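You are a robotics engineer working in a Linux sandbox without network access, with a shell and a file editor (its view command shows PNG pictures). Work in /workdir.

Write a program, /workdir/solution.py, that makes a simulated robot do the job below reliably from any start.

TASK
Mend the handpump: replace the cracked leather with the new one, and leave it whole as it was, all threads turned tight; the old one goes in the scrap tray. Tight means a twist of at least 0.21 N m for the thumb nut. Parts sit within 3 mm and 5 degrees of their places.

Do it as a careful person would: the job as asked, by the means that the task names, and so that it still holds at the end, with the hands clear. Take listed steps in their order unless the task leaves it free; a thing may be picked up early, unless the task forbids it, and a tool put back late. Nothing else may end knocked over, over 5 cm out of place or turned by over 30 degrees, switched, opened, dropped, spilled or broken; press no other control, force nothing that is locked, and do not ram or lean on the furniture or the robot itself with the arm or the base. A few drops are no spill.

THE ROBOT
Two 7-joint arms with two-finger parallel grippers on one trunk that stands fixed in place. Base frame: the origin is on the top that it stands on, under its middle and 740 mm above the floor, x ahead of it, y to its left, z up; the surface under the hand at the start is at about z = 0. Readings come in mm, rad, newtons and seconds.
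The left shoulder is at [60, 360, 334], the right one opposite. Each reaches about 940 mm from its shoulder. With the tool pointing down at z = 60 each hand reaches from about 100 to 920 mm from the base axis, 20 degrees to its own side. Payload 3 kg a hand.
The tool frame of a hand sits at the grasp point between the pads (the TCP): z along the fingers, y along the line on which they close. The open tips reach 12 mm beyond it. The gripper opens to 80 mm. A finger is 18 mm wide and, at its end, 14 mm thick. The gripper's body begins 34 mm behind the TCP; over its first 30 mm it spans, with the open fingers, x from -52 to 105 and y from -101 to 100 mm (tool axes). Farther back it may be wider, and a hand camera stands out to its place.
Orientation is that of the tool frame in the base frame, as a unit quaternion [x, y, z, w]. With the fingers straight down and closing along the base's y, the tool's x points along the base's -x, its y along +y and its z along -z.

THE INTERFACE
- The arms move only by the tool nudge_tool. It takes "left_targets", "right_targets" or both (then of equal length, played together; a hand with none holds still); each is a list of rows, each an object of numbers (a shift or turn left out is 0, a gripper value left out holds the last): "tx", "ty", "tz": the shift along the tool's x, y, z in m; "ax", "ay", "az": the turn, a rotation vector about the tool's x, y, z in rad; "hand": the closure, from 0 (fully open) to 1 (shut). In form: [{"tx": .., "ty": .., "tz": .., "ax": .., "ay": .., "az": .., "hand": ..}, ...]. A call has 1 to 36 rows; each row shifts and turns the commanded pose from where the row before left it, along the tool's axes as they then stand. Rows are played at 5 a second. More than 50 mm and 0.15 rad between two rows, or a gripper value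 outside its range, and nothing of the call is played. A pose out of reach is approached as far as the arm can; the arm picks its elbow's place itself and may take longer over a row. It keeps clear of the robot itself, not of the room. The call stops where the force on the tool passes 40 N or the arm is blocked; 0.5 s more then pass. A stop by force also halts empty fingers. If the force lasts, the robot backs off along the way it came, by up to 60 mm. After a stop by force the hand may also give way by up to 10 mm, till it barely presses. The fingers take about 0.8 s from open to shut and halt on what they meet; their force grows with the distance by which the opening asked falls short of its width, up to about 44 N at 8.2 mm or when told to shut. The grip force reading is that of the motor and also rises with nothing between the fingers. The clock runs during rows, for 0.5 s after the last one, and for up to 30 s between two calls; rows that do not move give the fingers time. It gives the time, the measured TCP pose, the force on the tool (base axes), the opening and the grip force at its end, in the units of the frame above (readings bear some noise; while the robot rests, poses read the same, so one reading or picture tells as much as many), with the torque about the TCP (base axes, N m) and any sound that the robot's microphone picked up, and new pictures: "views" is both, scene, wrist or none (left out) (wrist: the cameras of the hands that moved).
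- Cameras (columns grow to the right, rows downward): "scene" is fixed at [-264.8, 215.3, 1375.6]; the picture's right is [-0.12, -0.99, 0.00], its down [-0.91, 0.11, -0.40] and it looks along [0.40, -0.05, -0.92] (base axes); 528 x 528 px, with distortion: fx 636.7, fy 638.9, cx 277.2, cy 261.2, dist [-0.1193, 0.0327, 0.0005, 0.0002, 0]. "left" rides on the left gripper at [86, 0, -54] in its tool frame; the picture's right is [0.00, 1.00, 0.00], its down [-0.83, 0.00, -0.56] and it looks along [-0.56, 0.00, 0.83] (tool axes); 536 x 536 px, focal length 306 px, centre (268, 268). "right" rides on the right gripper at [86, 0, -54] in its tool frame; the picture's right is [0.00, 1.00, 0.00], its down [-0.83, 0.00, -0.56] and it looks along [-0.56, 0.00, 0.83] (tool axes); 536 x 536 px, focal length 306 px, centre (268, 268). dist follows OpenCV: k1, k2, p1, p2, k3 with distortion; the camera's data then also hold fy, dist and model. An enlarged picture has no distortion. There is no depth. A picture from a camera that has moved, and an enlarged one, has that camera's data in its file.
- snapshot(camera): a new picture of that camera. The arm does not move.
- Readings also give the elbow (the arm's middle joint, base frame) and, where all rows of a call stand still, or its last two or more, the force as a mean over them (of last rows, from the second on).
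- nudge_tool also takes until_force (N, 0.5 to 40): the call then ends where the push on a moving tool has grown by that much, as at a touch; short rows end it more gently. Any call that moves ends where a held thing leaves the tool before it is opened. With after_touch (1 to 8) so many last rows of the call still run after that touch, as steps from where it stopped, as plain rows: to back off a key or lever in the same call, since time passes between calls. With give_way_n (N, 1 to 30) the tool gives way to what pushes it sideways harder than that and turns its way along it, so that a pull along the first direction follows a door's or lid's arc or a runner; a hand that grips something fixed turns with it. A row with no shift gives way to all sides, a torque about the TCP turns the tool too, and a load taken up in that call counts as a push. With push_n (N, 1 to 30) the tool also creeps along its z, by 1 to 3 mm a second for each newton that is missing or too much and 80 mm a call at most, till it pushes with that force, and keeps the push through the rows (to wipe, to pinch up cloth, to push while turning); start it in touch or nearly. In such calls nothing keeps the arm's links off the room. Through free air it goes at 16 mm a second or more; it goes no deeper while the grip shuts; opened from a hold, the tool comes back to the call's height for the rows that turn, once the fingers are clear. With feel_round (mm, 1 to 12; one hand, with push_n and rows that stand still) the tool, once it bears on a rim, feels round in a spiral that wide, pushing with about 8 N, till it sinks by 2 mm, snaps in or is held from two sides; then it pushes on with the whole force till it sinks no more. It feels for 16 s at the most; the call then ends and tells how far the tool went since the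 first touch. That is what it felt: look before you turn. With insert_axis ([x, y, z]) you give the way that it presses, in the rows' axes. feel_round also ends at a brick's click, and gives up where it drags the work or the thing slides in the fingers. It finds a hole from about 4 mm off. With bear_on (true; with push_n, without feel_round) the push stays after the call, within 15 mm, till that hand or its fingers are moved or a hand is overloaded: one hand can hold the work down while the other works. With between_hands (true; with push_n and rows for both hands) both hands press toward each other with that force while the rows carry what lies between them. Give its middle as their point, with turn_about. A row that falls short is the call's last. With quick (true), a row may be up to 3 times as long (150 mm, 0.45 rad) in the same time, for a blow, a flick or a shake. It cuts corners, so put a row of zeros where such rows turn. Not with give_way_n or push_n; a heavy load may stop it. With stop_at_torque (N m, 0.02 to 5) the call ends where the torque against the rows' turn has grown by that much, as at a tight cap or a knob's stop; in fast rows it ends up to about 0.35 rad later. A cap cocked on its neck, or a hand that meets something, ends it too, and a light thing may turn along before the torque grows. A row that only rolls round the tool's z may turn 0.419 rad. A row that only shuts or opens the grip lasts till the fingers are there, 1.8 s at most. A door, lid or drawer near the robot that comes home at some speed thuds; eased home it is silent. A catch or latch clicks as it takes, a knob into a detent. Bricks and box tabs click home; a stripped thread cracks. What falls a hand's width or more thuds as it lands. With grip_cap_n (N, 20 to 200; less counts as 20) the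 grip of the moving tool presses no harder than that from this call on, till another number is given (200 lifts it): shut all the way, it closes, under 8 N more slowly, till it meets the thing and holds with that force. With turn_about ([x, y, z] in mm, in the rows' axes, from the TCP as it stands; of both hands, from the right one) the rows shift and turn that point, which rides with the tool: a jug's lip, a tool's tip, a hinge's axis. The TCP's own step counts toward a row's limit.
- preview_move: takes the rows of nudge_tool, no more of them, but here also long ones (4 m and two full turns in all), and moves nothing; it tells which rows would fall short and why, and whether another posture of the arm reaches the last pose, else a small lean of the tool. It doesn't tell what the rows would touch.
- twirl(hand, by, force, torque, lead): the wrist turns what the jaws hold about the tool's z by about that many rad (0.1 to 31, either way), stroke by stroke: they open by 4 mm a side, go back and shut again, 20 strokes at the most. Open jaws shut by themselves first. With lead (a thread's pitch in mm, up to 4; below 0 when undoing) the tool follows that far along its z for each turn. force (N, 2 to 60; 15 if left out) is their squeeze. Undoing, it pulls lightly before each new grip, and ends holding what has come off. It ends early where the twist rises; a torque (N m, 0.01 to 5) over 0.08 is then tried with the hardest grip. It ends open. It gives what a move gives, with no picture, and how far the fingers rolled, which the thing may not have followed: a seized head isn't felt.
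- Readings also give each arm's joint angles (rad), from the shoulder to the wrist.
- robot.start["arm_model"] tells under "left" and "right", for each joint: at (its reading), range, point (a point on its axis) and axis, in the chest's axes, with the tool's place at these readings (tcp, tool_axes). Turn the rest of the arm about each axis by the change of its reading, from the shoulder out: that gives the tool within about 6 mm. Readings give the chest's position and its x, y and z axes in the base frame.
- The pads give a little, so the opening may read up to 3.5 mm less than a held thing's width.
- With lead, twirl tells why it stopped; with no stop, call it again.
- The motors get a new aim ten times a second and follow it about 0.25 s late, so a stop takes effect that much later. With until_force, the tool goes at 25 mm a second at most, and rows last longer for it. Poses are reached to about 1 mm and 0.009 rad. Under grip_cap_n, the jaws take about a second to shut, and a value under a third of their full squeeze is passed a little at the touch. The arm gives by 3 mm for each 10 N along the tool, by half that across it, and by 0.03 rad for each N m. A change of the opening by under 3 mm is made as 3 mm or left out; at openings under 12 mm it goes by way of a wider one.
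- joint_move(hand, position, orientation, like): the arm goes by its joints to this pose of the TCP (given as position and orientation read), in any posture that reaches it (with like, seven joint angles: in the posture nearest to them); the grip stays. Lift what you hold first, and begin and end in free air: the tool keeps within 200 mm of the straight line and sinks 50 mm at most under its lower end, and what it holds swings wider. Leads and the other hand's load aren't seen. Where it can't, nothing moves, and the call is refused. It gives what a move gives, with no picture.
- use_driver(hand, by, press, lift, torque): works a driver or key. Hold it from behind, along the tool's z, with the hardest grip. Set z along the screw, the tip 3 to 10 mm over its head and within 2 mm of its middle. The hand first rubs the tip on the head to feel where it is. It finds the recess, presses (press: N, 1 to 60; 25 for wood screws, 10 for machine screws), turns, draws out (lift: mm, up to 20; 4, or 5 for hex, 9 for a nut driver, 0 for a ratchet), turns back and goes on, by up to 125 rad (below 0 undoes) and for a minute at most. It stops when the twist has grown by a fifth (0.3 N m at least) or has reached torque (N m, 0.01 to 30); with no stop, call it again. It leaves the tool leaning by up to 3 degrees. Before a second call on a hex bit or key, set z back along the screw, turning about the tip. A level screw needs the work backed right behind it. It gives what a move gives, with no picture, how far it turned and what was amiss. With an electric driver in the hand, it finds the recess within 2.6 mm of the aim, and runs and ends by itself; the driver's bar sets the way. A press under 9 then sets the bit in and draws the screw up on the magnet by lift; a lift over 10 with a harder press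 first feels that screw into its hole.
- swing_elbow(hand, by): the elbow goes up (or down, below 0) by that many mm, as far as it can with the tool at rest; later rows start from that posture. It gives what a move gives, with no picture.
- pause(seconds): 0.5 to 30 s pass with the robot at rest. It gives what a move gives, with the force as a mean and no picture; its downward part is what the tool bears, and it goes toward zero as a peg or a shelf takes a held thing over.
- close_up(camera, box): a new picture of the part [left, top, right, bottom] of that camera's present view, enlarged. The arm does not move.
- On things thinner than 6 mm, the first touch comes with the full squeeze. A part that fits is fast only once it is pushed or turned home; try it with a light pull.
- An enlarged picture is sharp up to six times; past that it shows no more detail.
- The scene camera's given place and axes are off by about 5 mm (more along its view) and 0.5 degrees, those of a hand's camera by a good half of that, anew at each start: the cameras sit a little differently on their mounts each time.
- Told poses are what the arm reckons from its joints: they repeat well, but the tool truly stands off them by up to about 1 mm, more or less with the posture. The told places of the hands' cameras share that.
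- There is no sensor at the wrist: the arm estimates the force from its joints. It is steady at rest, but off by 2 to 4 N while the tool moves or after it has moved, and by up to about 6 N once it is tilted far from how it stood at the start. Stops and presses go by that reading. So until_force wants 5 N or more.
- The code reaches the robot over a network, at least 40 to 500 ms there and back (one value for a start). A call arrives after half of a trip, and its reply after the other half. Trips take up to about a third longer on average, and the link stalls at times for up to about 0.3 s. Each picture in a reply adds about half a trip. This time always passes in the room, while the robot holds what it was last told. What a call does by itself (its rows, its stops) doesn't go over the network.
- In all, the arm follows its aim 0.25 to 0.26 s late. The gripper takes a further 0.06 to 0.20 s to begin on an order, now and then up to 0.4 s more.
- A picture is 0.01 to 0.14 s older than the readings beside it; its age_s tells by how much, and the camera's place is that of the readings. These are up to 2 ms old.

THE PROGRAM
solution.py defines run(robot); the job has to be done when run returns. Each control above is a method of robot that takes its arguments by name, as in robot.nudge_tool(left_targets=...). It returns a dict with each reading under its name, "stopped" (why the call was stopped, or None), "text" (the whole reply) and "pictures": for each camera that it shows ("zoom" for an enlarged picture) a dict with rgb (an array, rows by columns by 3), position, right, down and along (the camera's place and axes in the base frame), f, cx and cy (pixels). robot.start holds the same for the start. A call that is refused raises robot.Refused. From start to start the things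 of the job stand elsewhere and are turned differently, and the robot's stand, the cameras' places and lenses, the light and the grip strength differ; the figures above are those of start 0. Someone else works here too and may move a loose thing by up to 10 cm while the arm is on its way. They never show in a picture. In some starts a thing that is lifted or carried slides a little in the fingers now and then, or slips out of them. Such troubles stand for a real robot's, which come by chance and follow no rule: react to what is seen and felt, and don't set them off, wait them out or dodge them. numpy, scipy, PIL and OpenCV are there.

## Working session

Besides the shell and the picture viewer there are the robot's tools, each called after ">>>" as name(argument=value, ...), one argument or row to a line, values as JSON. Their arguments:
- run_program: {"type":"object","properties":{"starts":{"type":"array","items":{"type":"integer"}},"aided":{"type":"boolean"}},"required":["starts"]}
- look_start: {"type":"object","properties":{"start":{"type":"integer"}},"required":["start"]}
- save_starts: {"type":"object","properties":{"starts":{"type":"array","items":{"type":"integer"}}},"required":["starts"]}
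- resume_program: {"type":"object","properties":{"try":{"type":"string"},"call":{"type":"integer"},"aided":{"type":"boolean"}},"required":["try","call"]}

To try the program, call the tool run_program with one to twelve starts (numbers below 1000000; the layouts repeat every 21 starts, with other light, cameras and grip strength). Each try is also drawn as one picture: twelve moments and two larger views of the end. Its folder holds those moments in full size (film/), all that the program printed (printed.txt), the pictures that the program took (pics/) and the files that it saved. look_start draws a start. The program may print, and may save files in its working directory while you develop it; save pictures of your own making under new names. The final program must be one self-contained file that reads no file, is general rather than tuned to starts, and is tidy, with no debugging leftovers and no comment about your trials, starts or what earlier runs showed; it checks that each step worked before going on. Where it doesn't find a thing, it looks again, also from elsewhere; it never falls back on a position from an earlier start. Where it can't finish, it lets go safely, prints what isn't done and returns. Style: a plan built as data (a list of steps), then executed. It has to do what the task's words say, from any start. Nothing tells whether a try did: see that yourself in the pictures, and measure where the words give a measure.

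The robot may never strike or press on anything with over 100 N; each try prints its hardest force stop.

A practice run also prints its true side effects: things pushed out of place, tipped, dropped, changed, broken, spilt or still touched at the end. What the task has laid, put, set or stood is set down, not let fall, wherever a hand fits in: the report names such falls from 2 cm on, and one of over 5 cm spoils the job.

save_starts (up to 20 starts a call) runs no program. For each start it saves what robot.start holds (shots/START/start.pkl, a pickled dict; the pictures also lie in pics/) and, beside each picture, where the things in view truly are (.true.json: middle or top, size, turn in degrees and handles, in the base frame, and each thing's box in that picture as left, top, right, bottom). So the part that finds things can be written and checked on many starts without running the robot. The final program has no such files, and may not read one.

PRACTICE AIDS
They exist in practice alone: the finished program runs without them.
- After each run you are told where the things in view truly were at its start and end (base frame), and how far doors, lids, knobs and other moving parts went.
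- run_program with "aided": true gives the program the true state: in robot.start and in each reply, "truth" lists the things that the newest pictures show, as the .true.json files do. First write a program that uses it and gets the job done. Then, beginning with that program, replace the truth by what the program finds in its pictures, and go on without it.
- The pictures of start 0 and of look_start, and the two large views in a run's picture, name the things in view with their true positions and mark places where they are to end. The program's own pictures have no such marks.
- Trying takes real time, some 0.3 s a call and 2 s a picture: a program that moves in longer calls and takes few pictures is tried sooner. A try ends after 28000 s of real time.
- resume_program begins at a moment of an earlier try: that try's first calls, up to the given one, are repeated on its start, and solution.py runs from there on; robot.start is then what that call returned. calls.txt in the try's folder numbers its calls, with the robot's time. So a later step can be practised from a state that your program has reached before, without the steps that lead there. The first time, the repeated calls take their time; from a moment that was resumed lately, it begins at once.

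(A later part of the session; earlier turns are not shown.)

```bash
cd /workdir; cat src/f_routes.py; cat dev/build.py
```

```text
# ------------------------------------------------------------------------------------------ routes

# How a thing is held: the TCP's height over its bottom, how far off that may be, the least and greatest
# width there, the jaws' opening on the way in, their force, the lift that frees it from the studs, the
# height that the hand keeps over it while it comes near, and its grips (azimuth, lean, half a stroke, cost).
# The hand is too wide to stand upright beside the barrel, so it leans away from the pump at a nut.
# A gripped leather narrows, so its holes fit the studs only if the jaws close gently and across it.
Hold = namedtuple('Hold', 'height tolerance widths opening force rise headroom grips')
NUT_HOLD = Hold(17.5, 3., (18., 33.), 40., 200., 16., 0.,
                [(a, lean, 0, cost) for a in range(0, 360, 10) for lean, cost in ((25, 0), (-45, 1.5), (45, 2))])
NUT_TURNING = NUT_HOLD._replace(rise=11., grips=[(a + 180 * (lean < 0), lean, half, 150 / half + abs(a) / 200 + cost)
                                                 for lean, cost in ((25, 0), (38, .8), (-50, 1.2))
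                                                 for a in range(-60, 61, 6) for half in (50, 45, 40, 34, 27, 21, 16)])
LEATHER_LEANS = 0, -12, 10, 16, 22, -25, -38
LEATHER_HOLD = Hold(19.2, 5., (16., 25.), 44., 20., 42., 0.,
                    [(a, lean, 0, abs(lean) / 25) for a in range(0, 360, 10) for lean in LEATHER_LEANS])
LEATHER_ON_STUDS = LEATHER_HOLD._replace(grips=[(side + a, lean, 0, (a / 12) ** 2 + abs(lean) / 25)
                                                for side in (0, 180) for a in range(-20, 21, 5) for lean in LEATHER_LEANS])
LEATHER_PINCH = Hold(22., 5., (-1., 12.), 66., 20., 42., 0.,
                     [(a, lean, 0, abs(lean) / 25) for a in (0, 180) for lean in (-50, -38, -25, -12, 0, 12, 25)])
PUMP_HOLD = Hold(112., 4., (41., 57.), 76., 200., 42., 40.,
                 [(a, lean, 0, cost) for a in range(0, 360, 15) for lean, cost in ((-55, 0), (-48, .2), (-65, 2), (55, 3))])

THINGS = {'handpump': (HANDPUMP, None), 'base': (BASE, None), 'tray': (TRAY, None), 'leaflet': (LEAFLET, None),
          'pump': (PUMP, PUMP_HOLD), 'right nut': (NUT, NUT_HOLD), 'left nut': (NUT, NUT_HOLD),
          'cracked leather': (OLD_LEATHER, LEATHER_HOLD), 'new leather': (NEW_LEATHER, LEATHER_HOLD)}
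SEATS = {'pump': level(0, 0, PUMP_SEAT), 'right nut': level(STUDS[1], 0, NUT_SEAT), 'left nut': level(STUDS[0], 0, NUT_SEAT, 180),
         'cracked leather': level(0, 0, LEATHER_SEAT), 'new leather': level(0, 0, LEATHER_SEAT)}
GATE, ASKEW = 70., 4.

Grip = namedtuple('Grip', 'pose stance half cost')
Taking = namedtuple('Taking', 'cost grip first last')
# One end of a route: the thing's pose there, the arm's posture at the gate, and the hand's stances:
# at the gate with open jaws, gripping, with the thing lifted clear, at carrying height, and midway.
End = namedtuple('End', 'pose posture gate grip lifted over via')
Route = namedtuple('Route', 'cost arm near far')


def hold_for(name, T):
    hold = THINGS[name][1]
    return LEATHER_PINCH if hold is LEATHER_HOLD and tilt_of(T) > 60 else hold


def gate_of(s, hold):
    """The stance from which the hand comes in to a grip."""
    return raised(backed(s, GATE), hold.headroom)


def grips_on_fallen_nut(T):
    """Jaws that close along the line about which the nut is tipped can tip it back; others can only shift it."""
    foot, height = footing(T), NUT_HOLD.height
    if tilt_of(T) > 170:
        places = [(foot @ level(0, 0, 0, yaw), (0, 0, height), a, 0.) for yaw in range(0, 360, 20) for a in (0, 180)]
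    else:
        places = [(foot, (0, 0, height), a, 3. * (a % 180 > 0)) for a in range(0, 360, 15)]
        places += [(foot, (-3.5, 0, 16), a, 2.) for a in (90, 270) if tilt_of(T) > 80]
    return [Grip(F @ lying(tilt_of(T)), stance(apply(F, place), yaw_of(F) + a, lean), 0, cost)
            for F, place, a, cost in places for lean in (-50, -38, -25, -12, 0, 12, 25)]


def grips_on_overturned_leather(T):
    """Pinches across the plate, leaning away from the knob; the closing jaws stand the plate on its edge and in line."""
    along = T[:3, 0] * np.sign(np.cross(UP, T[:3, 2]) @ T[:3, 0])
    grips = []
    for x, skew in itertools.product((-55, -32, 32, 55), range(-45, 46, 15)):
        foot = level(*(T[:2, 3] + x * along[:2]), 0, np.degrees(np.arctan2(along[1], along[0])) + skew)
        grips += [Grip(foot @ level(-x, 2, 0) @ edgewise(90), stance(foot[:3, 3] + LEATHER_PINCH.height * UP, yaw_of(foot) + a, lean),
                       0, cost + abs(x) / 25 + (skew / 25) ** 2) for a, lean, _, cost in LEATHER_PINCH.grips if x * lean * (90 - a) >= 0]
    return grips


def grips_on_loose_pump(T):
    """Grips on the cap and on the barrel; those cost more in which the pump's weight would swing it."""
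    tools = [T @ tool_pose(stance(z * UP, a, lean)) for z in (60, 75, 112) for a in range(0, 360, 10)
             for lean in (-48, -55, -62, -70, -78, -86, 55, 70)]
    return [Grip(T, stance_of(tool), 0, (np.cross(apply(T, 60 * UP) - tool[:3, 3], UP) @ tool[:3, 1] / 20) ** 2) for tool in tools]


def grips_on(kind, hold, T):
    if hold is LEATHER_PINCH:
        return grips_on_overturned_leather(T)
    if kind is NUT and tilt_of(T) > ASKEW:
        return grips_on_fallen_nut(T)
    if kind is PUMP and (tilt_of(T) > ASKEW or T[2, 3] < LEATHER_SEAT):
        return grips_on_loose_pump(T)
    return [Grip(T, stance_of(T @ tool_pose(stance(hold.height * UP, a, lean))), *rest) for a, lean, *rest in hold.grips]


def stance_for(T, held, azimuth):
    """The stance that brings a thing to T if it has the pose `held` in the tool's frame; both may be many."""
    return stance_of(T @ inverse(held), azimuth)


def tightness(gap):
    return np.maximum(0, 1 - gap / 14) ** 2


def awkwardness(Q):
    return .1 * np.linalg.norm((Q - LOOKOUT)[:, :6], axis=1)


def takings(arm, room, room_with_thing, hold, grips):
    """The ways to make one of the grips, turn the thing and lift it, the cheapest first."""
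    ways = np.array([[gate_of(s, hold), backed(s, GATE - 15), s, swung(s, -half), swung(s, half),
                      *[raised(swung(s, k * half), hold.rise) for k in (1, -1, 0)]] for _, s, half, _ in grips])
    costs = np.array([grip.cost for grip in grips]) + arm.dislike(ways[:, 2:5]).max(1)
    fitting = np.flatnonzero(np.all([room_with_thing.hand_fits(ways[:, k]) for k in range(5)], 0))
    if not len(fitting):
        return []
    first, index = room_with_thing.postures(ways[fitting, 0], int(np.clip(1500 / len(fitting), 10, 60)))
    last, gap = room_with_thing.follow(first, ways[fitting[index], :5])
    first, last, index, gap = (a[gap > 0] for a in (first, last, fitting[index], gap))
    last, lift_gap = room.follow(last, ways[index, 4:])
    costs = costs[index] + tightness(np.minimum(gap, lift_gap)) + awkwardness(first)
    return [Taking(costs[i], grips[index[i]], first[i], last[i]) for i in np.argsort(costs) if lift_gap[i] > 0]


def draft_routes(kind, hold, taken, fars, count=30000):
    """Random carries from the takings to `fars`: the indices of both, the stances, the load's balls and the costs."""
    i, j = ((len(options) * RANDOM.random(count) ** power).astype(int) for options, power in ((taken, 2.5), (fars, 2.)))
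    a, near, near_cost = (np.array(part)[i] for part in zip(*((t.grip.stance, t.grip.pose, t.cost) for t in taken)))
    far, far_cost = (np.array(part)[j] for part in zip(*fars))
    held = inverse(tool_pose(a)) @ near
    b = stance_for(far, held, a[:, 3])
    b[:, 3] -= 360 * np.sign(b[:, 3] - a[:, 3]) * (RANDOM.random(count) < .2)
    lifted, extra = raised(a, hold.rise), RANDOM.choice([0, 0, 35, 70, 130], count)
    leave = shifted(raised(lifted, extra), (kind is NUT) * (35 * np.sign(a[:, 4:5]) * heading(a[:, 3]) + 15 * UP))
    drop = np.where(RANDOM.random(count) < .33, np.maximum(45, leave[:, 2] - b[:, 2]), RANDOM.choice([45, 75], count))
    detour = RANDOM.choice([0, 1], (count, 1)) * RANDOM.uniform([-30, -90, 0, -40, 0, 0], [150, 90, 110, 40, 0, 0], (count, 6))
    ways = np.stack([gate_of(a, hold), a, lifted, leave, (leave + raised(b, drop)) / 2 + detour, raised(b, drop),
                     b, backed(b, GATE), gate_of(b, hold)], 1)
    effort = np.abs(b[:, 3] - a[:, 3]) + extra + drop + np.linalg.norm(detour, axis=1)
    balls = np.array(kind.balls, float)
    loads = np.dstack([riding(held, balls), np.tile(balls[:, 3], (count, 1))])
    return i, j, ways, loads, near_cost + far_cost + effort / 200 + .3 * RANDOM.random(count)


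def find_routes(arm, room, taken, kind, hold, fars, wanted=1):
    """Some cheap routes from one of the takings to one of `fars` (pose, cost), the cheapest first."""
    if not taken or not fars:
        return []
    i, j, ways, loads, costs = draft_routes(kind, hold, taken, fars)
    costs += arm.dislike(ways[:, 6])
    Q, gaps = np.array([taking.last for taking in taken])[i], np.full(len(i), 50.)
    order = np.r_[np.argsort(costs[:3000]), 3000:len(costs)]
    order = order[(np.abs(ways[order, 6, 4:]) < [90, 25 if hold is LEATHER_PINCH else 8]).all(1)]
    found, followed = [], 0
    for live in np.split(order, 200 * np.cumsum(range(1, 17))):
        for k in (6, 7, 8, 5, 4, 3):
            live = live[room.hand_fits(ways[live, k])] if len(live) else live
        followed += len(live)
        for legs, loaded in ((slice(2, 4), False), (slice(3, 6), True), (slice(5, 9), False)):
            Q[live], gap = room.follow(Q[live], ways[live, legs], loads[live] if loaded else None)
            gaps[live], live = np.minimum(gaps[live], gap), live[gap > 0]
        found += list(live)
        if len(found) >= wanted or followed > 3000:
            break
    costs += tightness(gaps) + awkwardness(Q)
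    return [Route(costs[k], arm, End(taken[i[k]].grip.pose, taken[i[k]].first, *ways[k, :5]),
                  End(fars[j[k]][0], Q[k], *ways[k, [8, 6]], raised(ways[k, 6], 33), *ways[k, [5, 4]]))
            for k in sorted(found, key=lambda k: costs[k])]


def free_spots(kind, solids, lanes, origin):
    """Poses (with costs, the cheapest first) in which a thing that is at `origin` can stand elsewhere on the bench,
    clear of the solids and, if possible, off the lanes."""
    poses = np.array([level(x, y, 0, yaw) for x in range(90, 421, 30) for y in range(-420, 391, 30) for yaw in range(0, 360, 30)])
    balls = np.array(kind.balls + [(0, 0, 110, 30)], float)
    free, off_lanes = ((Solids(some).distance(riding(poses, balls)) - balls[:, 3]).min(1) for some in (solids, lanes))
    wanted = 80 if kind is not NUT else 120 if tilt_of(origin) > ASKEW else 55
    away = np.linalg.norm(poses[:, :2, 3] - origin[:2, 3], axis=1)
    cost = away / 160 + np.maximum(wanted - free, 0) / 25 + np.maximum(60 - off_lanes, 0) / 45
    return [(poses[i], cost[i]) for i in np.argsort(cost) if free[i] > 15 and away[i] > 70][:1500]
import sys,glob,base64
# usage: build.py final | dev [state.pkl|-] [steps]
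src=''.join(open(f).read() for f in sorted(glob.glob('/workdir/src/*.py')))
if sys.argv[1]!='final':
    res=base64.b64encode(open(sys.argv[2],'rb').read()).decode() if len(sys.argv)>2 and sys.argv[2]!='-' else None
    steps=eval(sys.argv[3]) if len(sys.argv)>3 else None
    src+="\nRESUME=%r\nSTEPS=%r\nTRACE='examine seek see_held start_route arrive reach_nut reach_for set_down thread_on feel_centre look_around still_there deliver'.split()\n"%(res,steps)
    if len(sys.argv)>4: src+=open(sys.argv[4]).read()
    src+=open('/workdir/dev/harness.py').read()
open('/workdir/solution.py','w').write(src); compile(src,'s','exec'); print(len(src.split('\n')),'lines')
```

```bash
cd /workdir; cat src/e_arms.py; cat dev/harness.py; cat dev/dropn.py; cat dev/ed.py; cat dev/lg.sh
```

```text
# ---------------------------------------------------------------------------------------- the arms

HAND_BALLS = np.array([(x, y, -46, 14) for x in (-10, 12) for y in np.linspace(-89, 89, 11)]
                      + [(0, y, z, 28) for y in np.linspace(-77, 77, 6) for z in (-62, -80)]
                      + [(x, y, z, 10) for x in (-44, -30) for y in (-10, 10) for z in (-50, -64)]
                      + [(0, 0, -95, 38), (0, 0, -130, 53), (60, 0, -127, 33), (55, 0, -82, 18)]
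                      + [(88, y, -54, 23) for y in (-6, 6)], float)
# The postures in which an arm overlooks the bench, and in which it is out of the other's way.
LOOKOUT = np.array([.15, -.66, -.13, 2.31, .26, 1.99, .03])
PARKED = np.array([0., -.66, 0., 1.72, 0., 2.15, 0.])
LINK_MARGIN, JOINT_MARGIN, FARTHEST_BACK = 8., .06, -1.35


def finger_balls(width):
    finger = (3, 7, 6, 7), (-3, 7, 6, 7), (0, 9, -3, 10), (0, 13, -13, 11), (0, 22, -27, 13)
    return np.array([(x, s * (width / 2 + y), z, r) for s in (1, -1) for x, y, z, r in finger])


class Chain:
    """The kinematics of one arm for many postures at once, with balls that cover its links."""

    def __init__(self, start, side):
        model, chest = start['arm_model'][side], np.array(start['chest position'])
        self.home = np.array(model['at'])
        self.low, self.high = np.array(model['range']).T
        self.low[1] = max(self.low[1], FARTHEST_BACK)
        self.points, self.axes = np.array(model['point']) + chest, unit(model['axis'])
        self.tool = pose(model['tcp'] + chest, Rotation.from_matrix(np.array(model['tool_axes']).T).as_matrix())
        self.cross = np.array([np.cross(np.eye(3), a) for a in self.axes])
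        shoulder, _, _, elbow, wrist, _, flange = self.points
        upper, down = unit(self.points[2] - shoulder), self.tool[:3, 2]
        fore = self.axes[4] * np.sign(self.axes[4] @ (wrist - elbow))
        aside = self.axes[5] * (1 if side == 'right' else -1)
        flange = flange + down * ((wrist - flange) @ down)
        balls = [(0, shoulder + k * self.axes[1], 58) for k in (-70, 0, 70)]
        balls += [(link, shoulder + k * upper, 60) for link, k in ((1, 110), (1, 170), (2, 220), (2, 265))]
        balls += [(2, elbow + k * self.axes[3], 57) for k in (-55, 0, 55)]
        balls += [(3, wrist - k * fore, 58) for k in (320, 280, 230)]
        balls += [(4, wrist - k * fore + off * aside, r) for k, off, r in
                  ((185, 40, 48), (140, 75, 34), (100, 82, 34), (55, 82, 40), (0, 80, 50), (0, 35, 50))]
        balls += [(5, wrist - 5 * aside, 50), (5, (wrist + flange) / 2, 48)]
        balls += [(5, flange + k * down, 48) for k in (-35, 0, 35)]
        self.link, self.centres, self.radii = (np.array(part) for part in zip(*balls))

    def links(self, Q):
        change = (np.atleast_2d(Q) - self.home)[..., None, None]
        own = np.eye(3) + np.sin(change) * self.cross + (1 - np.cos(change)) * (self.cross @ self.cross)
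        turns, shifts = [np.tile(np.eye(3), (len(own), 1, 1))], [np.zeros((len(own), 3))]
        for i in range(7):
            turns.append(turns[-1] @ own[:, i])
            shifts.append(shifts[-1] + (turns[-2] - turns[-1]) @ self.points[i])
        return np.stack(turns[1:], 1), np.stack(shifts[1:], 1)

    def shape(self, Q):
        """The poses of the tool and the centres of the links' balls."""
        turns, shifts = self.links(Q)
        last = np.tile(np.eye(4), (len(turns), 1, 1))
        last[:, :3, :3], last[:, :3, 3] = turns[:, 6], shifts[:, 6]
        return last @ self.tool, np.einsum('nbij,bj->nbi', turns[:, self.link], self.centres) + shifts[:, self.link]

    def solve(self, Q, T, rounds):
        """The least changes of the postures Q that reach the poses T, and which of them arrive."""
        for done in range(rounds + 1):
            turns, shifts = self.links(Q)
            place = turns[:, 6] @ self.tool[:3, 3] + shifts[:, 6]
            twist = T[..., :3, :3] @ (turns[:, 6] @ self.tool[:3, :3]).transpose(0, 2, 1)
            error = np.c_[(T[..., :3, 3] - place) / 250, Rotation.from_matrix(twist).as_rotvec()]
            if done == rounds:
                return Q, np.linalg.norm(error, axis=1) < 2e-3
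            axes = np.einsum('nkij,kj->nki', turns, self.axes)
            levers = place[:, None] - np.einsum('nkij,kj->nki', turns, self.points) - shifts
            columns = np.concatenate([np.cross(axes, levers) / 250, axes], 2)
            step = (columns @ np.linalg.solve(columns.transpose(0, 2, 1) @ columns + 1e-4 * np.eye(6), error[..., None]))[..., 0]
            step /= np.maximum(1, 2 * np.abs(step).max(1, keepdims=True))
            Q = np.clip(Q + step, self.low + (rounds > 5) * .2, self.high - (rounds > 5) * .2)

    def solids(self, q):
        (tool,), (centres,) = self.shape(q)
        hand = placed(tool, [block((-55, -102, -150), (110, 102, 12), 40.)])
        return hand + [ball(c, r) for c, r in zip(centres, self.radii)]


class Room:
    """What one arm, with its jaws at some opening, has to keep clear of."""

    def __init__(self, chain, solids, opening, leeway):
        self.chain = chain
        self.solids, self.foot = Solids(solids), Solids(foot_fence(chain.points[0, 1], leeway))
        self.hand = np.r_[HAND_BALLS, finger_balls(opening)]
        self.pads = self.hand[:, 2] > -5

    def hand_gaps(self, T):
        gaps = self.solids.distance(riding(T, self.hand)) - self.hand[:, 3]
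        return np.c_[gaps[:, self.pads].min(1), gaps[:, ~self.pads].min(1)]

    def hand_fits(self, stances):
        return self.hand_gaps(tool_pose(stances)).min(1) > 0

    def gaps(self, Q, load=None):
        """Per posture, the clearances of pads, hand, links, own foot, own body, each joint and the load's balls."""
        chain = self.chain
        T, centres = chain.shape(Q)
        near, moving, far = chain.link <= 1, chain.link >= 1, chain.link >= 4
        outer = np.concatenate([centres[:, far], riding(T, self.hand)], 1), np.r_[chain.radii[far], self.hand[:, 3]]
        gaps = [*self.hand_gaps(T).T, self.solids.distance(centres[:, moving]) - chain.radii[moving] - LINK_MARGIN,
                self.foot.distance(outer[0]) - outer[1],
                np.linalg.norm(outer[0][:, :, None] - centres[:, None, near], axis=3) - outer[1][:, None] - chain.radii[near],
                *(100 * (np.minimum(Q - chain.low, chain.high - Q) - JOINT_MARGIN)).T]
        if load is not None:
            spots = riding(T, load)
            gaps += [np.minimum(self.solids.distance(spots), self.foot.distance(spots) + 12) - load[..., 3],
                     np.linalg.norm(spots[:, :, None] - centres[:, None], axis=3) - load[..., 3:] - chain.radii]
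        return np.array([g.reshape(len(T), -1).min(1) for g in gaps]).T

    def gap(self, Q, load=None):
        """The least clearance in each posture; the pads have to come close to things, so theirs counts fourfold."""
        gaps = self.gaps(Q, load)
        return np.minimum(4 * gaps[:, 0], gaps[:, 1:].min(1))

    def freest(self, Q):
        return Q[np.minimum(self.gaps(Q).min(1), 60).argmax()]

    def postures(self, stances, tries):
        """Clear postures that reach the stances, and the index of the stance of each."""
        index = np.repeat(np.arange(len(stances)), tries)
        seeds = RANDOM.uniform(self.chain.low, self.chain.high, (len(index), 7))
        seeds[::2, :6] = LOOKOUT[:6] + RANDOM.normal(0, .6, seeds[::2, :6].shape)
        Q, arrived = self.chain.solve(seeds, tool_pose(stances[index]), 24)
        if arrived.any():
            arrived[arrived] = self.gap(Q[arrived]) > 0
        return Q[arrived], index[arrived]

    def follow(self, Q, ways, loads=None):
        """Track each way from its posture as the arm would: the last postures and the least clearances."""
        Q, gap = Q.copy(), np.full(len(Q), 50.)
        for leg in range(ways.shape[1] - 1):
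            for stances in between(ways[:, leg], ways[:, leg + 1], 25., 10.) if len(Q) else ():
                live = np.flatnonzero(gap > 0)
                if len(live):
                    after, arrived = self.chain.solve(Q[live], tool_pose(stances[live]), 3)
                    smooth = arrived & (np.abs(after - Q[live]).max(1) < .4)
                    room = self.gap(after, None if loads is None else loads[live])
                    Q[live], gap[live] = after, np.where(smooth, np.minimum(gap[live], room), -1.)
        return Q, gap

    def path(self, start, goal):
        """Postures from start to goal, between which the arm can go by its joints."""
        ends = np.array([start, goal])
        least, wanted = self.gaps(ends) - 1.5, np.array([1, 1, 1.3, .7, .7] + 7 * [.8])

        def line(a, b):
            return np.linspace(a, b, 2 + int(np.abs(b - a).max() / .02))[1:]

        def clear(Q):
            away = np.abs(Q[:, None] - ends).max(2, keepdims=True)
            return (self.gaps(Q) >= np.minimum((least + 2 * margin * wanted * away).min(1), margin * wanted)).all(1)

        def grow(tree, towards):
            branch = min(tree, key=lambda nodes: np.linalg.norm(nodes[-1] - towards))
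            whole = line(branch[-1], towards)
            for Q in np.array_split(whole, 1 + len(whole) // 15):
                free = clear(Q).cumprod().sum()
                if free > 3 or free == len(Q):
                    branch = branch + [Q[-1 if free == len(Q) else free - 3]]
                    tree.append(branch)
                if free < len(Q):
                    return branch, False
            return branch, True

        trees = [[start]], [[goal]]
        for count, margin in enumerate(np.linspace(32., 8., 1200)):
            tree = trees[count % 2]
            centres = start + RANDOM.random() * (goal - start), PARKED, *[tree[i][-1] for i in RANDOM.integers(len(tree), size=3)]
            samples = centres[count % 5] + RANDOM.normal(0, RANDOM.uniform(.1, .6), (12, 7))
            grown, _ = grow(tree, self.freest(samples) if count else goal)
            joined, met = grow(trees[1 - count % 2], grown[-1])
            if met:
                nodes = (grown + joined[::-1])[::-1 if count % 2 else 1]
                kept = [0]
                while kept[-1] < len(nodes) - 1:
                    kept.append(next((j for j in range(len(nodes) - 1, kept[-1] + 1, -1)
                                      if clear(line(nodes[kept[-1]], nodes[j])).all()), kept[-1] + 1))
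                return [nodes[i] for i in kept]
        raise Trouble('there is no clear path for the arm')


class Arm:
    """One arm with its camera.  `aim` is the commanded pose, from which the rows of a move count,
    and `shunned` holds the stances at which something went wrong."""

    def __init__(self, robot, side):
        self.robot, self.side, self.reading = robot, side, robot.start
        self.chain = Chain(robot.start, side)
        self.aim, self.stance, self.shunned = self.pose, stance_of(self.pose), []
        self.mount = inverse(self.pose) @ told_camera(robot.start['pictures'][side])

    def read(self, name):
        return np.array(self.reading[f'{self.side}_{name}'], float)

    @property
    def pose(self):
        return pose(self.read('position'), Rotation.from_quat(self.read('orientation')).as_matrix())

    @property
    def joints(self):
        return self.read('joint angles')

    @property
    def width(self):
        return float(self.read('gripper_width'))

    def dislike(self, stances):
        """An extra cost for stances like the shunned ones."""
        off = stances[..., None, :] - np.reshape(self.shunned, (-1, 6))
        off[..., 3] = wrap(off[..., 3])
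        return 3 * np.exp(-((off / [40, 40, 40, 25, 25, 25]) ** 2).sum(-1)).sum(-1)

    def forget_aim(self):
        self.aim, self.stance = self.pose, stance_of(self.pose, self.stance[3])

    def ask(self, control, **arguments):
        try:
            return getattr(self.robot, control)(**arguments)
        except self.robot.Refused as why:
            raise Trouble(f'{control} was refused: {why}') from None

    def pause(self, seconds=.5):
        self.reading = self.ask('pause', seconds=seconds)

    def rows(self, way, step, swing):
        """The rows for a way: stances to pass, and numbers, which are openings of the jaws.

        The robot keeps four decimals of a row, so each row makes up for the rounding of the last.
        """
        rows, aim, at = [], self.aim, self.stance
        for item in way:
            if np.isscalar(item):
                rows.append({'hand': float(np.clip(1 - item / 80, 0, 1))})
                continue
            for at in between(at, item, step, swing):
                change = inverse(aim) @ tool_pose(at)
                values = np.r_[change[:3, 3] / 1000, Rotation.from_matrix(change[:3, :3]).as_rotvec()].round(4)
                aim = aim @ pose(1000 * values[:3], Rotation.from_rotvec(values[3:]).as_matrix())
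                rows.append(dict(zip(('tx', 'ty', 'tz', 'ax', 'ay', 'az'), values.tolist())))
        return rows, aim, at

    def move(self, way, step=25., swing=8., **options):
        """Follow a way; tells why the arm stopped short of its end, if it did."""
        rows, self.aim, self.stance = self.rows(way, step, swing)
        for first in range(0, len(rows), 36):
            self.reading = self.ask('nudge_tool', **{f'{self.side}_targets': rows[first:first + 36]}, **options)
            why = self.reading['stopped'] or ('out of reach' in self.reading['text'] and 'out of reach')
            if why:
                self.forget_aim()
                return why
        return None

    def go(self, way, **options):
        why = self.move(way, **options)
        if why:
            raise Trouble(f'the {self.side} arm stopped: {why}')

    def feel(self, target, force, step=2.):
        """Go straight and slowly towards a stance; tells whether something was met on the way."""
        line, aimed = unit((target - self.stance)[:3]), target
        why = self.move([target], step=step, until_force=force)
        if why and 'was asked' not in why:
            raise Trouble(f'the {self.side} arm stopped: {why}')
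        if why:
            self.stance = shifted(aimed, line * (line @ (self.pose[:3, 3] - aimed[:3])))
            self.aim = tool_pose(self.stance)
        return bool(why)

    def lower(self, target, depth=5.):
        """Feel down to a stance and a little beyond; tells how far above it something bore the hand."""
        for force in (8., 13.):
            if not self.feel(raised(target, -depth), force) or self.pose[2, 3] < target[2] + 3:
                break
        return self.pose[2, 3] - target[2]

    def feel_round(self):
        """Press lightly downward and feel round till what is held sinks."""
        self.reading = self.ask('nudge_tool', **{f'{self.side}_targets': [{}] * 3}, push_n=8., feel_round=4.,
                                insert_axis=(-self.aim[2, :3]).round(4).tolist())
        self.forget_aim()

    def reaches(self, way):
        rows = self.rows(way, 200., 30.)[0][:36]
        return 'every row is in reach' in self.ask('preview_move', **{f'{self.side}_targets': rows})['text']

    def travel(self, path):
        """Go by the joints through postures, in hops short enough to be made as they are planned.

        Tells whether the tool arrived; the robot may decline a hop, or end it in a posture of its own.
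        """
        planned = path[0]
        for a, b in zip(path, path[1:]):
            tools = self.chain.shape(np.linspace(a, b, 20))[0]
            length = np.linalg.norm(np.diff(tools[:, :3, 3], axis=0), axis=1).sum()
            for q in np.linspace(a, b, 2 + int(max(length / 280, np.abs(b - a).max() / 1.3)))[1:]:
                if np.abs(self.joints - planned).max() > .12:
                    return False
                T, planned = self.chain.shape(q)[0][0], q
                try:
                    self.reading = self.ask('joint_move', hand=self.side, position=T[:3, 3].tolist(), like=q.tolist(),
                                            orientation=Rotation.from_matrix(T[:3, :3]).as_quat().tolist())
                except Trouble:
                    return False
                self.aim, self.stance = T, stance_of(T)
                if self.reading['stopped']:
                    self.forget_aim()
                    raise Trouble(f"the {self.side} arm stopped: {self.reading['stopped']}")
        return True

    def look(self, centre=None, radius=0.):
        """A view of all that the camera sees, or an enlarged one of a ball; None if that is out of sight."""
        if centre is None:
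            picture = self.ask('snapshot', camera=self.side)['pictures'][self.side]
        else:
            whole = self.robot.start['pictures'][self.side]
            x, y, depth = apply(inverse(self.pose @ self.mount), centre)
            size = whole['rgb'].shape[0]
            middle = np.array([whole['cx'], whole['cy']]) + whole['f'] * np.array([x, y]) / max(depth, 1.)
            if middle.min() < 0 or middle.max() > size:
                return None
            half = int(np.clip(whole['f'] * radius * np.linalg.norm([x, y, depth]) / depth ** 2, size / 12, size / 2))
            corner = np.clip(middle - half, 0, size - 2 * half).astype(int)
            picture = self.ask('close_up', camera=self.side, box=[*corner.tolist(), *(corner + 2 * half).tolist()])['pictures']['zoom']
        return View(picture, self.pose @ self.mount, placed(self.pose, hand_solids(self.width)))

    def calibrate(self):
        """Find how the camera truly sits, from where it sees the open fingers."""
        self.go([80., 80.])
        view = self.look()
        view.screens = []
        found = fit([view], Kind(finger_edges(80.)), self.pose, (10, 10, 10, 0, 0, 0), (3, 3, 3, .3, .3, .3))
        if found.share < .7:
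            raise Trouble(f'the {self.side} camera does not see its fingers')
        self.mount = inverse(found.pose) @ view.camera

    def true_camera(self, seen, true):
        """Turn the camera about the TCP, so that it sees a far point where that truly is."""
        seen, true = apply(inverse(self.pose), [seen, true])
        self.mount = pose(axes=Rotation.align_vectors([true], [seen])[0].as_matrix()) @ self.mount


# ======================================================================== practice harness (dev only)
import pickle, base64, traceback, time as _time, functools
np.set_printoptions(precision=2, suppress=True, linewidth=220)
_log = open('log.txt', 'w'); _looks = []; _S = dict(n=0, job=None, truth=None)
def LOG(*a):
    print(*a, file=_log, flush=True)
def P(T):
    return '(%.1f %.1f %.1f y%.1f t%.1f)' % (*T[:3, 3], yaw_of(T), tilt_of(T))
def brief(x):
    if isinstance(x, Fit): return '%s share %.2f n %d' % (P(x.pose), x.share, x.found)
    if isinstance(x, End): return 'End%s' % x.grip
    if isinstance(x, Arm): return x.side
    if isinstance(x, np.ndarray): return P(x) if x.shape == (4, 4) else str(x)
    if isinstance(x, (str, float, int, bool)) or x is None: return str(x)
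    if isinstance(x, tuple) and not hasattr(x, '_fields'): return ' '.join(map(brief, x))
    return '.'
class Spy:
    def __init__(s, robot):
        s.r = robot; s.start = robot.start; s.Refused = robot.Refused
    def __getattr__(s, name):
        def call(**k):
            try:
                r = getattr(s.r, name)(**k)
            except s.Refused as e:
                _S['n'] += 1; LOG('#%d REFUSED' % _S['n'], name, e); raise
            _S['n'] += 1; _S['truth'] = r.get('truth')
            side = k.get('hand') or k.get('camera') or ('left' if 'left_targets' in k else 'right' if 'right_targets' in k else None)
            extra = [l[:110] for l in r['text'].split('\n') if l and not l.startswith(('left_', 'right_', 'chest', 'head pan', 'time', 'left joints', 'right joints', 'truth', 'stops so far'))]
            line = '#%d %s %s t%s' % (_S['n'], name[:5], side and side[0], r.get('time'))
            if name in ('nudge_tool', 'joint_move'):
                T = pose(r[side + '_position'], Rotation.from_quat(r[side + '_orientation']).as_matrix())
                a = _S['job'].arms[side == 'right']
                line += ' r%d %s' % (len(k.get(side + '_targets', [])), stance_of(T))
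                if name == 'nudge_tool':
                    line += ' e%s lag%.2f' % (T[:3, 3] - a.aim[:3, 3], Rotation.from_matrix(T[:3, :3] @ a.aim[:3, :3].T).as_rotvec(degrees=True)[2])
                line += ' F%s Tz%.2f w%.1f g%.0f' % (np.array(r[side + '_wrist_force']), r[side + '_wrist_torque'][2], r[side + '_gripper_width'], r[side + '_grasp_force'])
            if name in ('snapshot', 'close_up'):
                extra = [e for e in extra if 'sound' in e]
                now = ['%s[%g %g %g] y%g t%g' % (t['name'][:7], *t['centre'], t['yaw'], t.get('tilt') or 0) for t in r.get('truth') or [] if 'centre' in t]
                line += ' ' + ' '.join(x for x in now if x not in _S.setdefault('told', set())); _S['told'].update(now)
            LOG(line, extra or '')
            return r
        return call
def _traced(f):
    @functools.wraps(f)
    def g(self, *a, **k):
        t = _time.process_time()
        try:
            r = f(self, *a, **k)
        except Trouble as e:
            LOG('   !!', f.__name__, brief(a), '->', e); raise
        more = ' abs ' + P(a[0].pose @ r) if f.__name__ in ('see_held',) else ''
        LOG('   >', f.__name__, brief(a), '->', brief(r) + more, '[%.1fs]' % (_time.process_time() - t))
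        return r
    return g
for _n in TRACE:
    if hasattr(Job, _n): setattr(Job, _n, _traced(getattr(Job, _n)))
_fit = fit
def fit(views, kind, guess, *a, **k):
    r = _fit(views, kind, guess, *a, **k)
    import sys
    who = sys._getframe(1).f_code.co_name
    if who in ('see_held', 'see_base', 'calibrate'): LOG('      fit', who, len(views), brief(r), 'moved', (inverse(guess) @ r.pose)[:3, 3])
    return r
_look = Arm.look
def look(self, *a, **k):
    v = _look(self, *a, **k)
    if v:
        j = _S['job']
        _looks.append(dict(n=_S['n'], side=self.side, pose=self.pose, width=self.width, q=self.joints, mount=self.mount, at=dict(j.at), truth=_S['truth']))
        pickle.dump(_looks, open('looks.pkl', 'wb'))
    return v
Arm.look = look
_init = Job.__init__
def init(self, robot):
    _init(self, robot); _S['job'] = self
    if RESUME:
        st = pickle.loads(base64.b64decode(RESUME)); _S['n'] = st['n']
        self.__dict__.update(st['job'])
        for arm, d in zip(self.arms, st['arms']): arm.__dict__.update(d)
Job.__init__ = init
def _marked(i, step):
    @functools.wraps(step)
    def g(job, *a):
        st = dict(n=_S['n'], step=i, job={k: v for k, v in job.__dict__.items() if k not in ('arms', 'busy', 'ends')}, start=job.arms[0].robot.start,
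                  arms=[{k: getattr(x, k) for k in ('aim', 'stance', 'mount', 'shunned')} for x in job.arms])
        st['start'] = {k: v for k, v in st['start'].items() if k in ('arm_model', 'chest position')}
        if not job.busy: pickle.dump(st, open('state_%d_%d.pkl' % (i, _S['n']), 'wb'))
        LOG('=== step', i, a, 'after call', _S['n']); _S['step'] = i
        return step(job, *a)
    return g
PLAN = [p._replace(action=_marked(i, p.action)) for i, p in enumerate(PLAN)]
_print = print
def print(*a, **k):
    LOG('   PRINT', *a)
    if 'file' not in k: _print('#%d' % _S['n'], *[str(x)[:150] for x in a])
def LOG(*a):
    _print(*a, file=_log, flush=True)
_survey = Job.survey
def survey(job, *a):
    if job.lost and 'base' in job.at: _marked(_S.get('step', 0), lambda j: None)(job)
    return _survey(job, *a)
Job.survey = survey
if RESUME:
    _st = pickle.loads(base64.b64decode(RESUME)); PLAN = PLAN[_st['step']:]
if STEPS: PLAN = [p for p in PLAN if p[0] in STEPS] if isinstance(STEPS, list) else PLAN[:STEPS]
_run = run
def run(robot):
    spy = Spy(robot)
    if RESUME:
        spy.start = dict(_st['start'], **robot.start)
        if len(spy.start.get('pictures') or {}) < 2 or 'left' not in spy.start['pictures']:
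            spy.start['pictures'] = {s: robot.snapshot(camera=s)['pictures'][s] for s in SIDES}
            _st['n'] += 2; globals()['RESUME'] = base64.b64encode(pickle.dumps(_st))
    try:
        _run(spy)
    except Exception:
        LOG(traceback.format_exc()); _print(traceback.format_exc()[-500:])

DROPS = {'right nut': [3, 12], 'left nut': [5, 10]}
_deliver = Job.deliver
def deliver(self, arm, name, source, goal):
    if _S.get('step') in DROPS.get(name, []):
        DROPS[name].remove(_S['step'])
        rng = np.random.default_rng(int(abs(arm.pose[:3, 3].sum() + arm.joints.sum()) * 1e4))
        way = [source.lifted, source.over, source.via, goal.over]
        passed = [s for leg in range(1, len(way)) for s in between(way[leg - 1], way[leg], 18., 6.)]
        arm.go(passed[:1 + int(len(passed) * rng.random() ** 1.3)] + [min(arm.width + 14, 80)], step=18.1, swing=6.1)
        arm.go([0., 0.])
        raise Trouble('TEST DROP of the ' + name)
    return _deliver(self, arm, name, source, goal)
Job.deliver = deliver
def sub(path,a,b):
    import glob
    path=glob.glob('/workdir/src/%s_*.py'%path)[0] if len(path)==1 else path
    s=open(path).read(); assert s.count(a)==1,(path,a,s.count(a)); open(path,'w').write(s.replace(a,b))
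def cut(path,a,b,new):
    "replace from the start of a up to the start of b"
    import glob
    path=glob.glob('/workdir/src/%s_*.py'%path)[0] if len(path)==1 else path
    s=open(path).read(); assert s.count(a)==1,(path,a,s.count(a)); i=s.index(a); k=s.index(b,i+1) if b else len(s); open(path,'w').write(s[:i]+new+s[k:])
#!/bin/bash
# lg.sh run from to [width]
awk -v a=$2 -v b=$3 '/^#[0-9]+ /{n=substr($1,2)+0} n>=a && n<=b' /workdir/runs/$1/log.txt | sed -e 's/  */ /g' -e 's/\[ /[/g' -e 's/ \]/]/g' | cut -c1-${4:-190}
```

```bash
cd /workdir; cat src/c_vision.py; cat dev/t54.py dev/t57.py dev/t59.py
```

```text
# ------------------------------------------------------------------------------------------ vision

def bilinear(image, uv):
    uv = (uv - .5).astype(np.float32)
    return cv2.remap(image, uv[..., 0], uv[..., 1], cv2.INTER_LINEAR, borderMode=cv2.BORDER_REPLICATE)


def told_camera(picture):
    axes = np.array([picture['right'], picture['down'], picture['along']], float).T
    return pose(picture['position'], Rotation.from_matrix(axes).as_matrix())


class View:
    """A picture with its camera; the channels are log brightness, redness and yellowness."""

    def __init__(self, picture, camera, screens=()):
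        self.camera, self.eye, self.screens = camera, camera[:3, 3], list(screens)
        self.f, self.centre = picture['f'], np.array([picture['cx'], picture['cy']])
        self.size = np.array(picture['rgb'].shape[1::-1])
        r, g, b = cv2.split(cv2.GaussianBlur(picture['rgb'].astype(np.float32), (0, 0), .8))
        total = r + g + b + 30
        self.channels = np.dstack([np.log(total), (r - g) / total, (g - b) / total])

    def project(self, points):
        local = (points - self.eye) @ self.camera[:3, :3]
        return self.centre + self.f * local[..., :2] / np.maximum(local[..., 2:], 1.)

    def inside(self, uv, border=3.):
        return ((uv > border) & (uv < self.size - border)).all(-1)

    def sees(self, points, solids):
        seen = self.inside(self.project(points))
        if self.screens + solids:
            seen[seen] = ~Solids(self.screens + solids).hide(points[seen], self.eye)
        return seen

    def rays(self, uv):
        return unit(np.c_[(uv - self.centre) / self.f, np.ones(len(uv))] @ self.camera[:3, :3].T)

    def brass(self, solids):
        """For each pixel, from 0 to 1, how much it looks like brass; those that show the solids count half."""
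        yellow = self.channels[..., 2] - .8 * np.maximum(self.channels[..., 1] - .06, 0)
        brass = np.clip((yellow - np.median(yellow)) / .12, 0, 1).astype(np.float32)
        rows, columns = np.nonzero(brass > .2)
        rays = self.rays(np.c_[columns, rows] + .5)
        known = Solids(solids).hide(self.eye + rays * (self.eye[2] - 1) / np.maximum(-rays[:, 2:], .2), self.eye)
        brass[rows[known], columns[known]] /= 2
        return brass

    def from_above(self, corner, step):
        """The homography from the cells of a level grid to this picture."""
        lens = np.array([[self.f, 0, self.centre[0] - .5], [0, self.f, self.centre[1] - .5], [0, 0, 1]])
        return lens @ self.camera[:3, :3].T @ np.c_[[step, 0, 0], [0, step, 0], corner - self.eye]


class Probe:
    """The edges of a thing near the pose T that one view should show."""

    def __init__(self, view, kind, T, others):
        rows = kind.edges(apply(inverse(T), view.eye))
        rows = rows[view.sees(apply(T, rows[:, :3] + 2.5 * rows[:, 6:9]), placed(T, kind.solids) + others)]
        self.view, self.rows, self.tones = view, rows, TONES[rows[:, 9].astype(int)]
        self.pixels = view.f / np.linalg.norm(apply(T, rows[:, :3]) - view.eye, axis=1)

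    def lines(self, poses):
        """For each pose: where the edges lie in the picture, and the directions along them and out of the thing."""
        uv, ahead, outside = (self.view.project(riding(poses, self.rows[:, :3] + .2 * shift))
                              for shift in (0., self.rows[:, 3:6], self.rows[:, 6:9]))
        along = unit(ahead - uv + 1e-9)
        across = along[..., ::-1] * [1, -1]
        return uv, along, across * np.sign(((outside - uv) * across).sum(-1, keepdims=True))

    def strength(self, rise):
        signed = (rise * self.tones[:, :3]).sum(-1)
        return np.maximum(signed + self.tones[:, 3] * np.linalg.norm(rise * ANY_TONE, axis=-1), 0)

    def contrast(self, poses, margin):
        """For each pose: how well the colours change across the edges, within a margin on either side."""
        reach = np.maximum(margin * self.pixels, 1.5)[:, None]
        image = cv2.blur(self.view.channels, (int(np.median(reach) / 2) * 2 + 1,) * 2)
        scores = []
        for batch in np.array_split(poses, 1 + len(poses) // 2000):
            uv, _, across = self.lines(batch)
            rise = bilinear(image, uv + reach * across) - bilinear(image, uv - reach * across)
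            scores.append((np.tanh(self.strength(rise) / 2) * self.view.inside(uv)).sum(1))
        return np.concatenate(scores)

    def misses(self, T, window):
        """Per edge point: how many pixels it lies off the nearest edge, how the pose moves it, and its weight."""
        tolerance = 1.2 + window * self.pixels
        (uv, *moved), (along, *_), (across, *_) = self.lines(nudged(T, .05 * np.eye(7, 6, -1)))
        offsets = .5 * np.arange(-int(2 * tolerance.max()) - 7, int(2 * tolerance.max()) + 8)
        line = uv + offsets[:, None, None] * across
        profile = sum(bilinear(self.view.channels, line + k * along) for k in (-2, -1, 0, 1, 2)) / 5
        strength = self.strength(profile[6:] - profile[:-6]) * self.view.inside(line[3:-3], 1)
        low, mid, high, offsets = strength[:-2], strength[1:-1], strength[2:], offsets[4:-4]
        nearness = np.maximum(1 - (offsets[:, None] / tolerance) ** 2, 0)
        merit = ((mid >= low) & (mid > high) & (mid > .35)) * mid * nearness
        pick = merit.argmax(0), np.arange(len(uv))
        bend = np.minimum(low[pick] - 2 * mid[pick] + high[pick], -1e-6)
        miss = offsets[pick[0]] + .25 * np.clip((low[pick] - high[pick]) / bend, -1, 1)
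        weight = (merit[pick] > 0) * np.tanh(mid[pick]) * (nearness[pick] / np.hypot(.6, .25 * self.pixels)) ** 2
        return miss, ((moved - uv) * across).sum(2).T / .05, weight


def capture(probes, T, spans):
    """The pose within +-spans whose edges fall best on those in the pictures, by ever finer sampling."""
    radius = np.linalg.norm(probes[0].rows[:, :3], axis=1).mean()
    per_mm = np.repeat([1., np.degrees(1 / radius)], 3)
    margin = np.clip((spans / per_mm).max() / 2.5, 1.5, min(radius / 9, 6.))
    count = np.clip(3 * np.prod(np.maximum(2 * spans / per_mm / margin, 1)), 400, 8000)
    changes = RANDOM.uniform(-spans, spans, (int(count), 6))
    while True:
        scores = sum(probe.contrast(nudged(T, changes), margin) for probe in probes)
        best = changes[np.argsort(-scores)[:20]]
        if margin < 1:
            return nudged(T, best)[0]
        changes = np.clip(np.repeat(best, 20, 0) + RANDOM.normal(0, margin / 2 * per_mm, (400, 6)), -spans, spans)
        margin *= .65


class Fit(namedtuple('Fit', 'pose found missed')):
    """A pose, with the numbers of edge points that the pictures bore out and did not."""

    @property
    def share(self):
        return self.found / max(self.found + self.missed, 1)

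    @property
    def evidence(self):
        return self.found - self.missed


def fit(views, kind, guess, spans, slack, others=()):
    """Refine a pose by the thing's edges.

    `spans` is how far to search and `slack` how far the pose may be expected to stray, both as
    three shifts and three turns in the thing's axes.
    """
    def probes_at(T):
        probes = [probe for probe in (Probe(view, kind, T, list(others)) for view in views) if len(probe.rows)]
        return probes if sum(len(probe.rows) for probe in probes) >= 12 else []
    T, probes, slack = guess, probes_at(guess), np.array(slack, float)
    if probes and any(spans):
        T = capture(probes, T, np.array(spans, float))
        probes = probes_at(T)
    if not probes:
        return Fit(guess, 0, 0)
    for window in (1.2, 1.2, .8, .6, .4, .4, .3, .3):
        miss, moves, weight = (np.concatenate(part) for part in zip(*(probe.misses(T, window) for probe in probes)))
        stray = inverse(guess) @ T
        stray = np.r_[stray[:3, 3], Rotation.from_matrix(stray[:3, :3]).as_rotvec(degrees=True)]
        normal = moves.T @ (moves * weight[:, None]) + np.diag(slack ** -2)
        T = nudged(T, np.linalg.solve(normal, moves.T @ (weight * miss) - stray / slack ** 2)[None])[0]
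    return Fit(T, int(np.sum(weight > 0)), int(np.sum(weight == 0)))


def search(views, kind, low, high, z, step=5.):
    """Poses of an upright thing between two corners of the bench, the likeliest first."""
    shape = tuple(int(n) + 1 for n in (np.subtract(high, low) / step))
    rows = kind.edges(1e6 * UP)
    rows = rows[np.linspace(0, len(rows) - 1, min(len(rows), 44)).astype(int)]
    outward = rows[:, 6:9] * [kind.margin, kind.margin, 0] / np.sqrt(.5)
    yaws = np.arange(0, kind.period, 7.5)
    score = np.zeros((len(yaws), shape[1], shape[0]), np.float32)
    for view, tone in itertools.product(views, set(rows[:, 9])):
        image = cv2.GaussianBlur(view.channels @ TONES[int(tone), :3].astype(np.float32), (0, 0), 1.)
        for (k, yaw), i in itertools.product(enumerate(yaws), np.flatnonzero(rows[:, 9] == tone)):
            outer, inner = (cv2.warpPerspective(image, view.from_above(apply(level(*low, z, yaw), p), step), shape,
                                                flags=cv2.WARP_INVERSE_MAP | cv2.INTER_NEAREST, borderValue=np.nan)
                            for p in (rows[i, :3] + outward[i], rows[i, :3] - outward[i]))
            rise = np.clip(outer - inner, -1, 1.25) - .25
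            np.add(score[k], rise, out=score[k], where=np.isfinite(rise))
    best = score.max(0)
    rows_, columns = np.nonzero((best == cv2.dilate(best, np.ones((9, 9)))) & (best > .15 * len(rows)))
    return [level(low[0] + step * c, low[1] + step * r, z, yaws[score[:, r, c].argmax()])
            for r, c in sorted(zip(rows_, columns), key=lambda cell: -best[cell])]
__name__='x'; exec(open('/workdir/dev/t34.py').read())
def rview(run,n):
    L=looks(run); d=L[n]; best_=None
    fs=sorted(glob.glob(f'{run}/pics/*.png')); k=list(L).index(n)-len(L)
    for kk in sorted(range(-len(fs),0),key=lambda x:abs(x-k)):
        p=load(fs[kk])
        if abs(p['f']-306)<25 and np.linalg.norm(np.array(p['position'])-(d['pose']@d['mount'])[:3,3])<15: break
    v=View(p,d['pose']@d['mount'],placed(d['pose'],hand_solids(d['width']))); v.rgb=p['rgb']; v.d=d; return v
D=pickle.load(open('dev/drops.pkl','rb'))
class Eye:
    def __init__(s,v): s.v=v
    def look(s,*a): return s.v
def setup(i):
    run,name,n,t=D[i]; views=[rview(run,n),rview(run,n+1)]; j=fake(0); j.at=dict(views[0].d['at']); j.lost={name}; j.dropped={name}
    return j,views,name,t
if sys.argv[0].endswith('t54.py'):
  ims=[]
  for i in map(int,sys.argv[1:]):
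    j,views,name,t=setup(i); t0=time.time(); out=[]; ex=j.examine
    j.examine=lambda *a:(out.append(ex(*a)) or out[-1])
    ok=j.seek(name,[Eye(v) for v in views],views); T=j.at[name]; c=apply(T,(0,11,82) if name=='pump' else (0,0,11))
    print(i,name[:7],ok,'err',(c-t['centre']).round(),'tilt %.0f/%s'%(tilt_of(T),t.get('tilt')),[(round(f.share,2),f.evidence,int(tilt_of(f.pose))) for f in out],'%.0fs'%(time.time()-t0),flush=True)
__name__='x'; exec(open('/workdir/dev/t5.py').read())
def from_state(path,lay):
    j=fake(lay); st=pickle.load(open(path,'rb')); j.__dict__.update(st['job']); j.lost=set()
    for a,d in zip(j.arms,st['arms']): a.shunned=d['shunned']
    return j
if sys.argv[0].endswith('t57.py'):
  name='right nut'
  for n in (868,910,952,1037,1075):
    j=from_state(f'dev/keep/039/039_start138/state_12_{n}.pkl',138%21); T=j.at[name]; print(n,P(T))
    spots=j.spots(name)
    for arm in j.arms:
        room,tk=j.takings(arm,name,NUT_HOLD,T,0.)
        print('  ',arm.side,len(tk),sorted({(int(round(wrap(t.grip.stance[3]-yaw_of(footing(T))))),int(t.grip.stance[4])) for t in tk if abs(wrap(2*(t.grip.stance[3]-yaw_of(footing(T)))))<2}))
    fars=[(s@lying(t),c+m) for s,c in spots for t,m in TIPPING[:3]]
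    t0=time.time(); R=j.routes(name,T,fars)
    print('  ',[(round(r[0].cost,1),r[0].near.grip[3:5].round(),r[0].far.grip.round()) if r else None for r in R],'%.1fs'%(time.time()-t0))
__name__='x'; exec(open('/workdir/dev/t57.py').read())
import re
for s in (147,149,151,152,153,154,156,161):
    d=f'dev/keep/040/040_start{s}'; f=max(glob.glob(d+'/state_*.pkl'),key=lambda p:int(p.split('_')[-1][:-4]))
    j=from_state(f,s%21); print(s,f.split('/')[-1],{k[:7]:P(v) for k,v in j.at.items()})
    L=open(d+'/log.txt').read(); print('    truth',re.findall(r'thumb n\[[^]]*\] y\S+ t\S+',L)[-3:])
```

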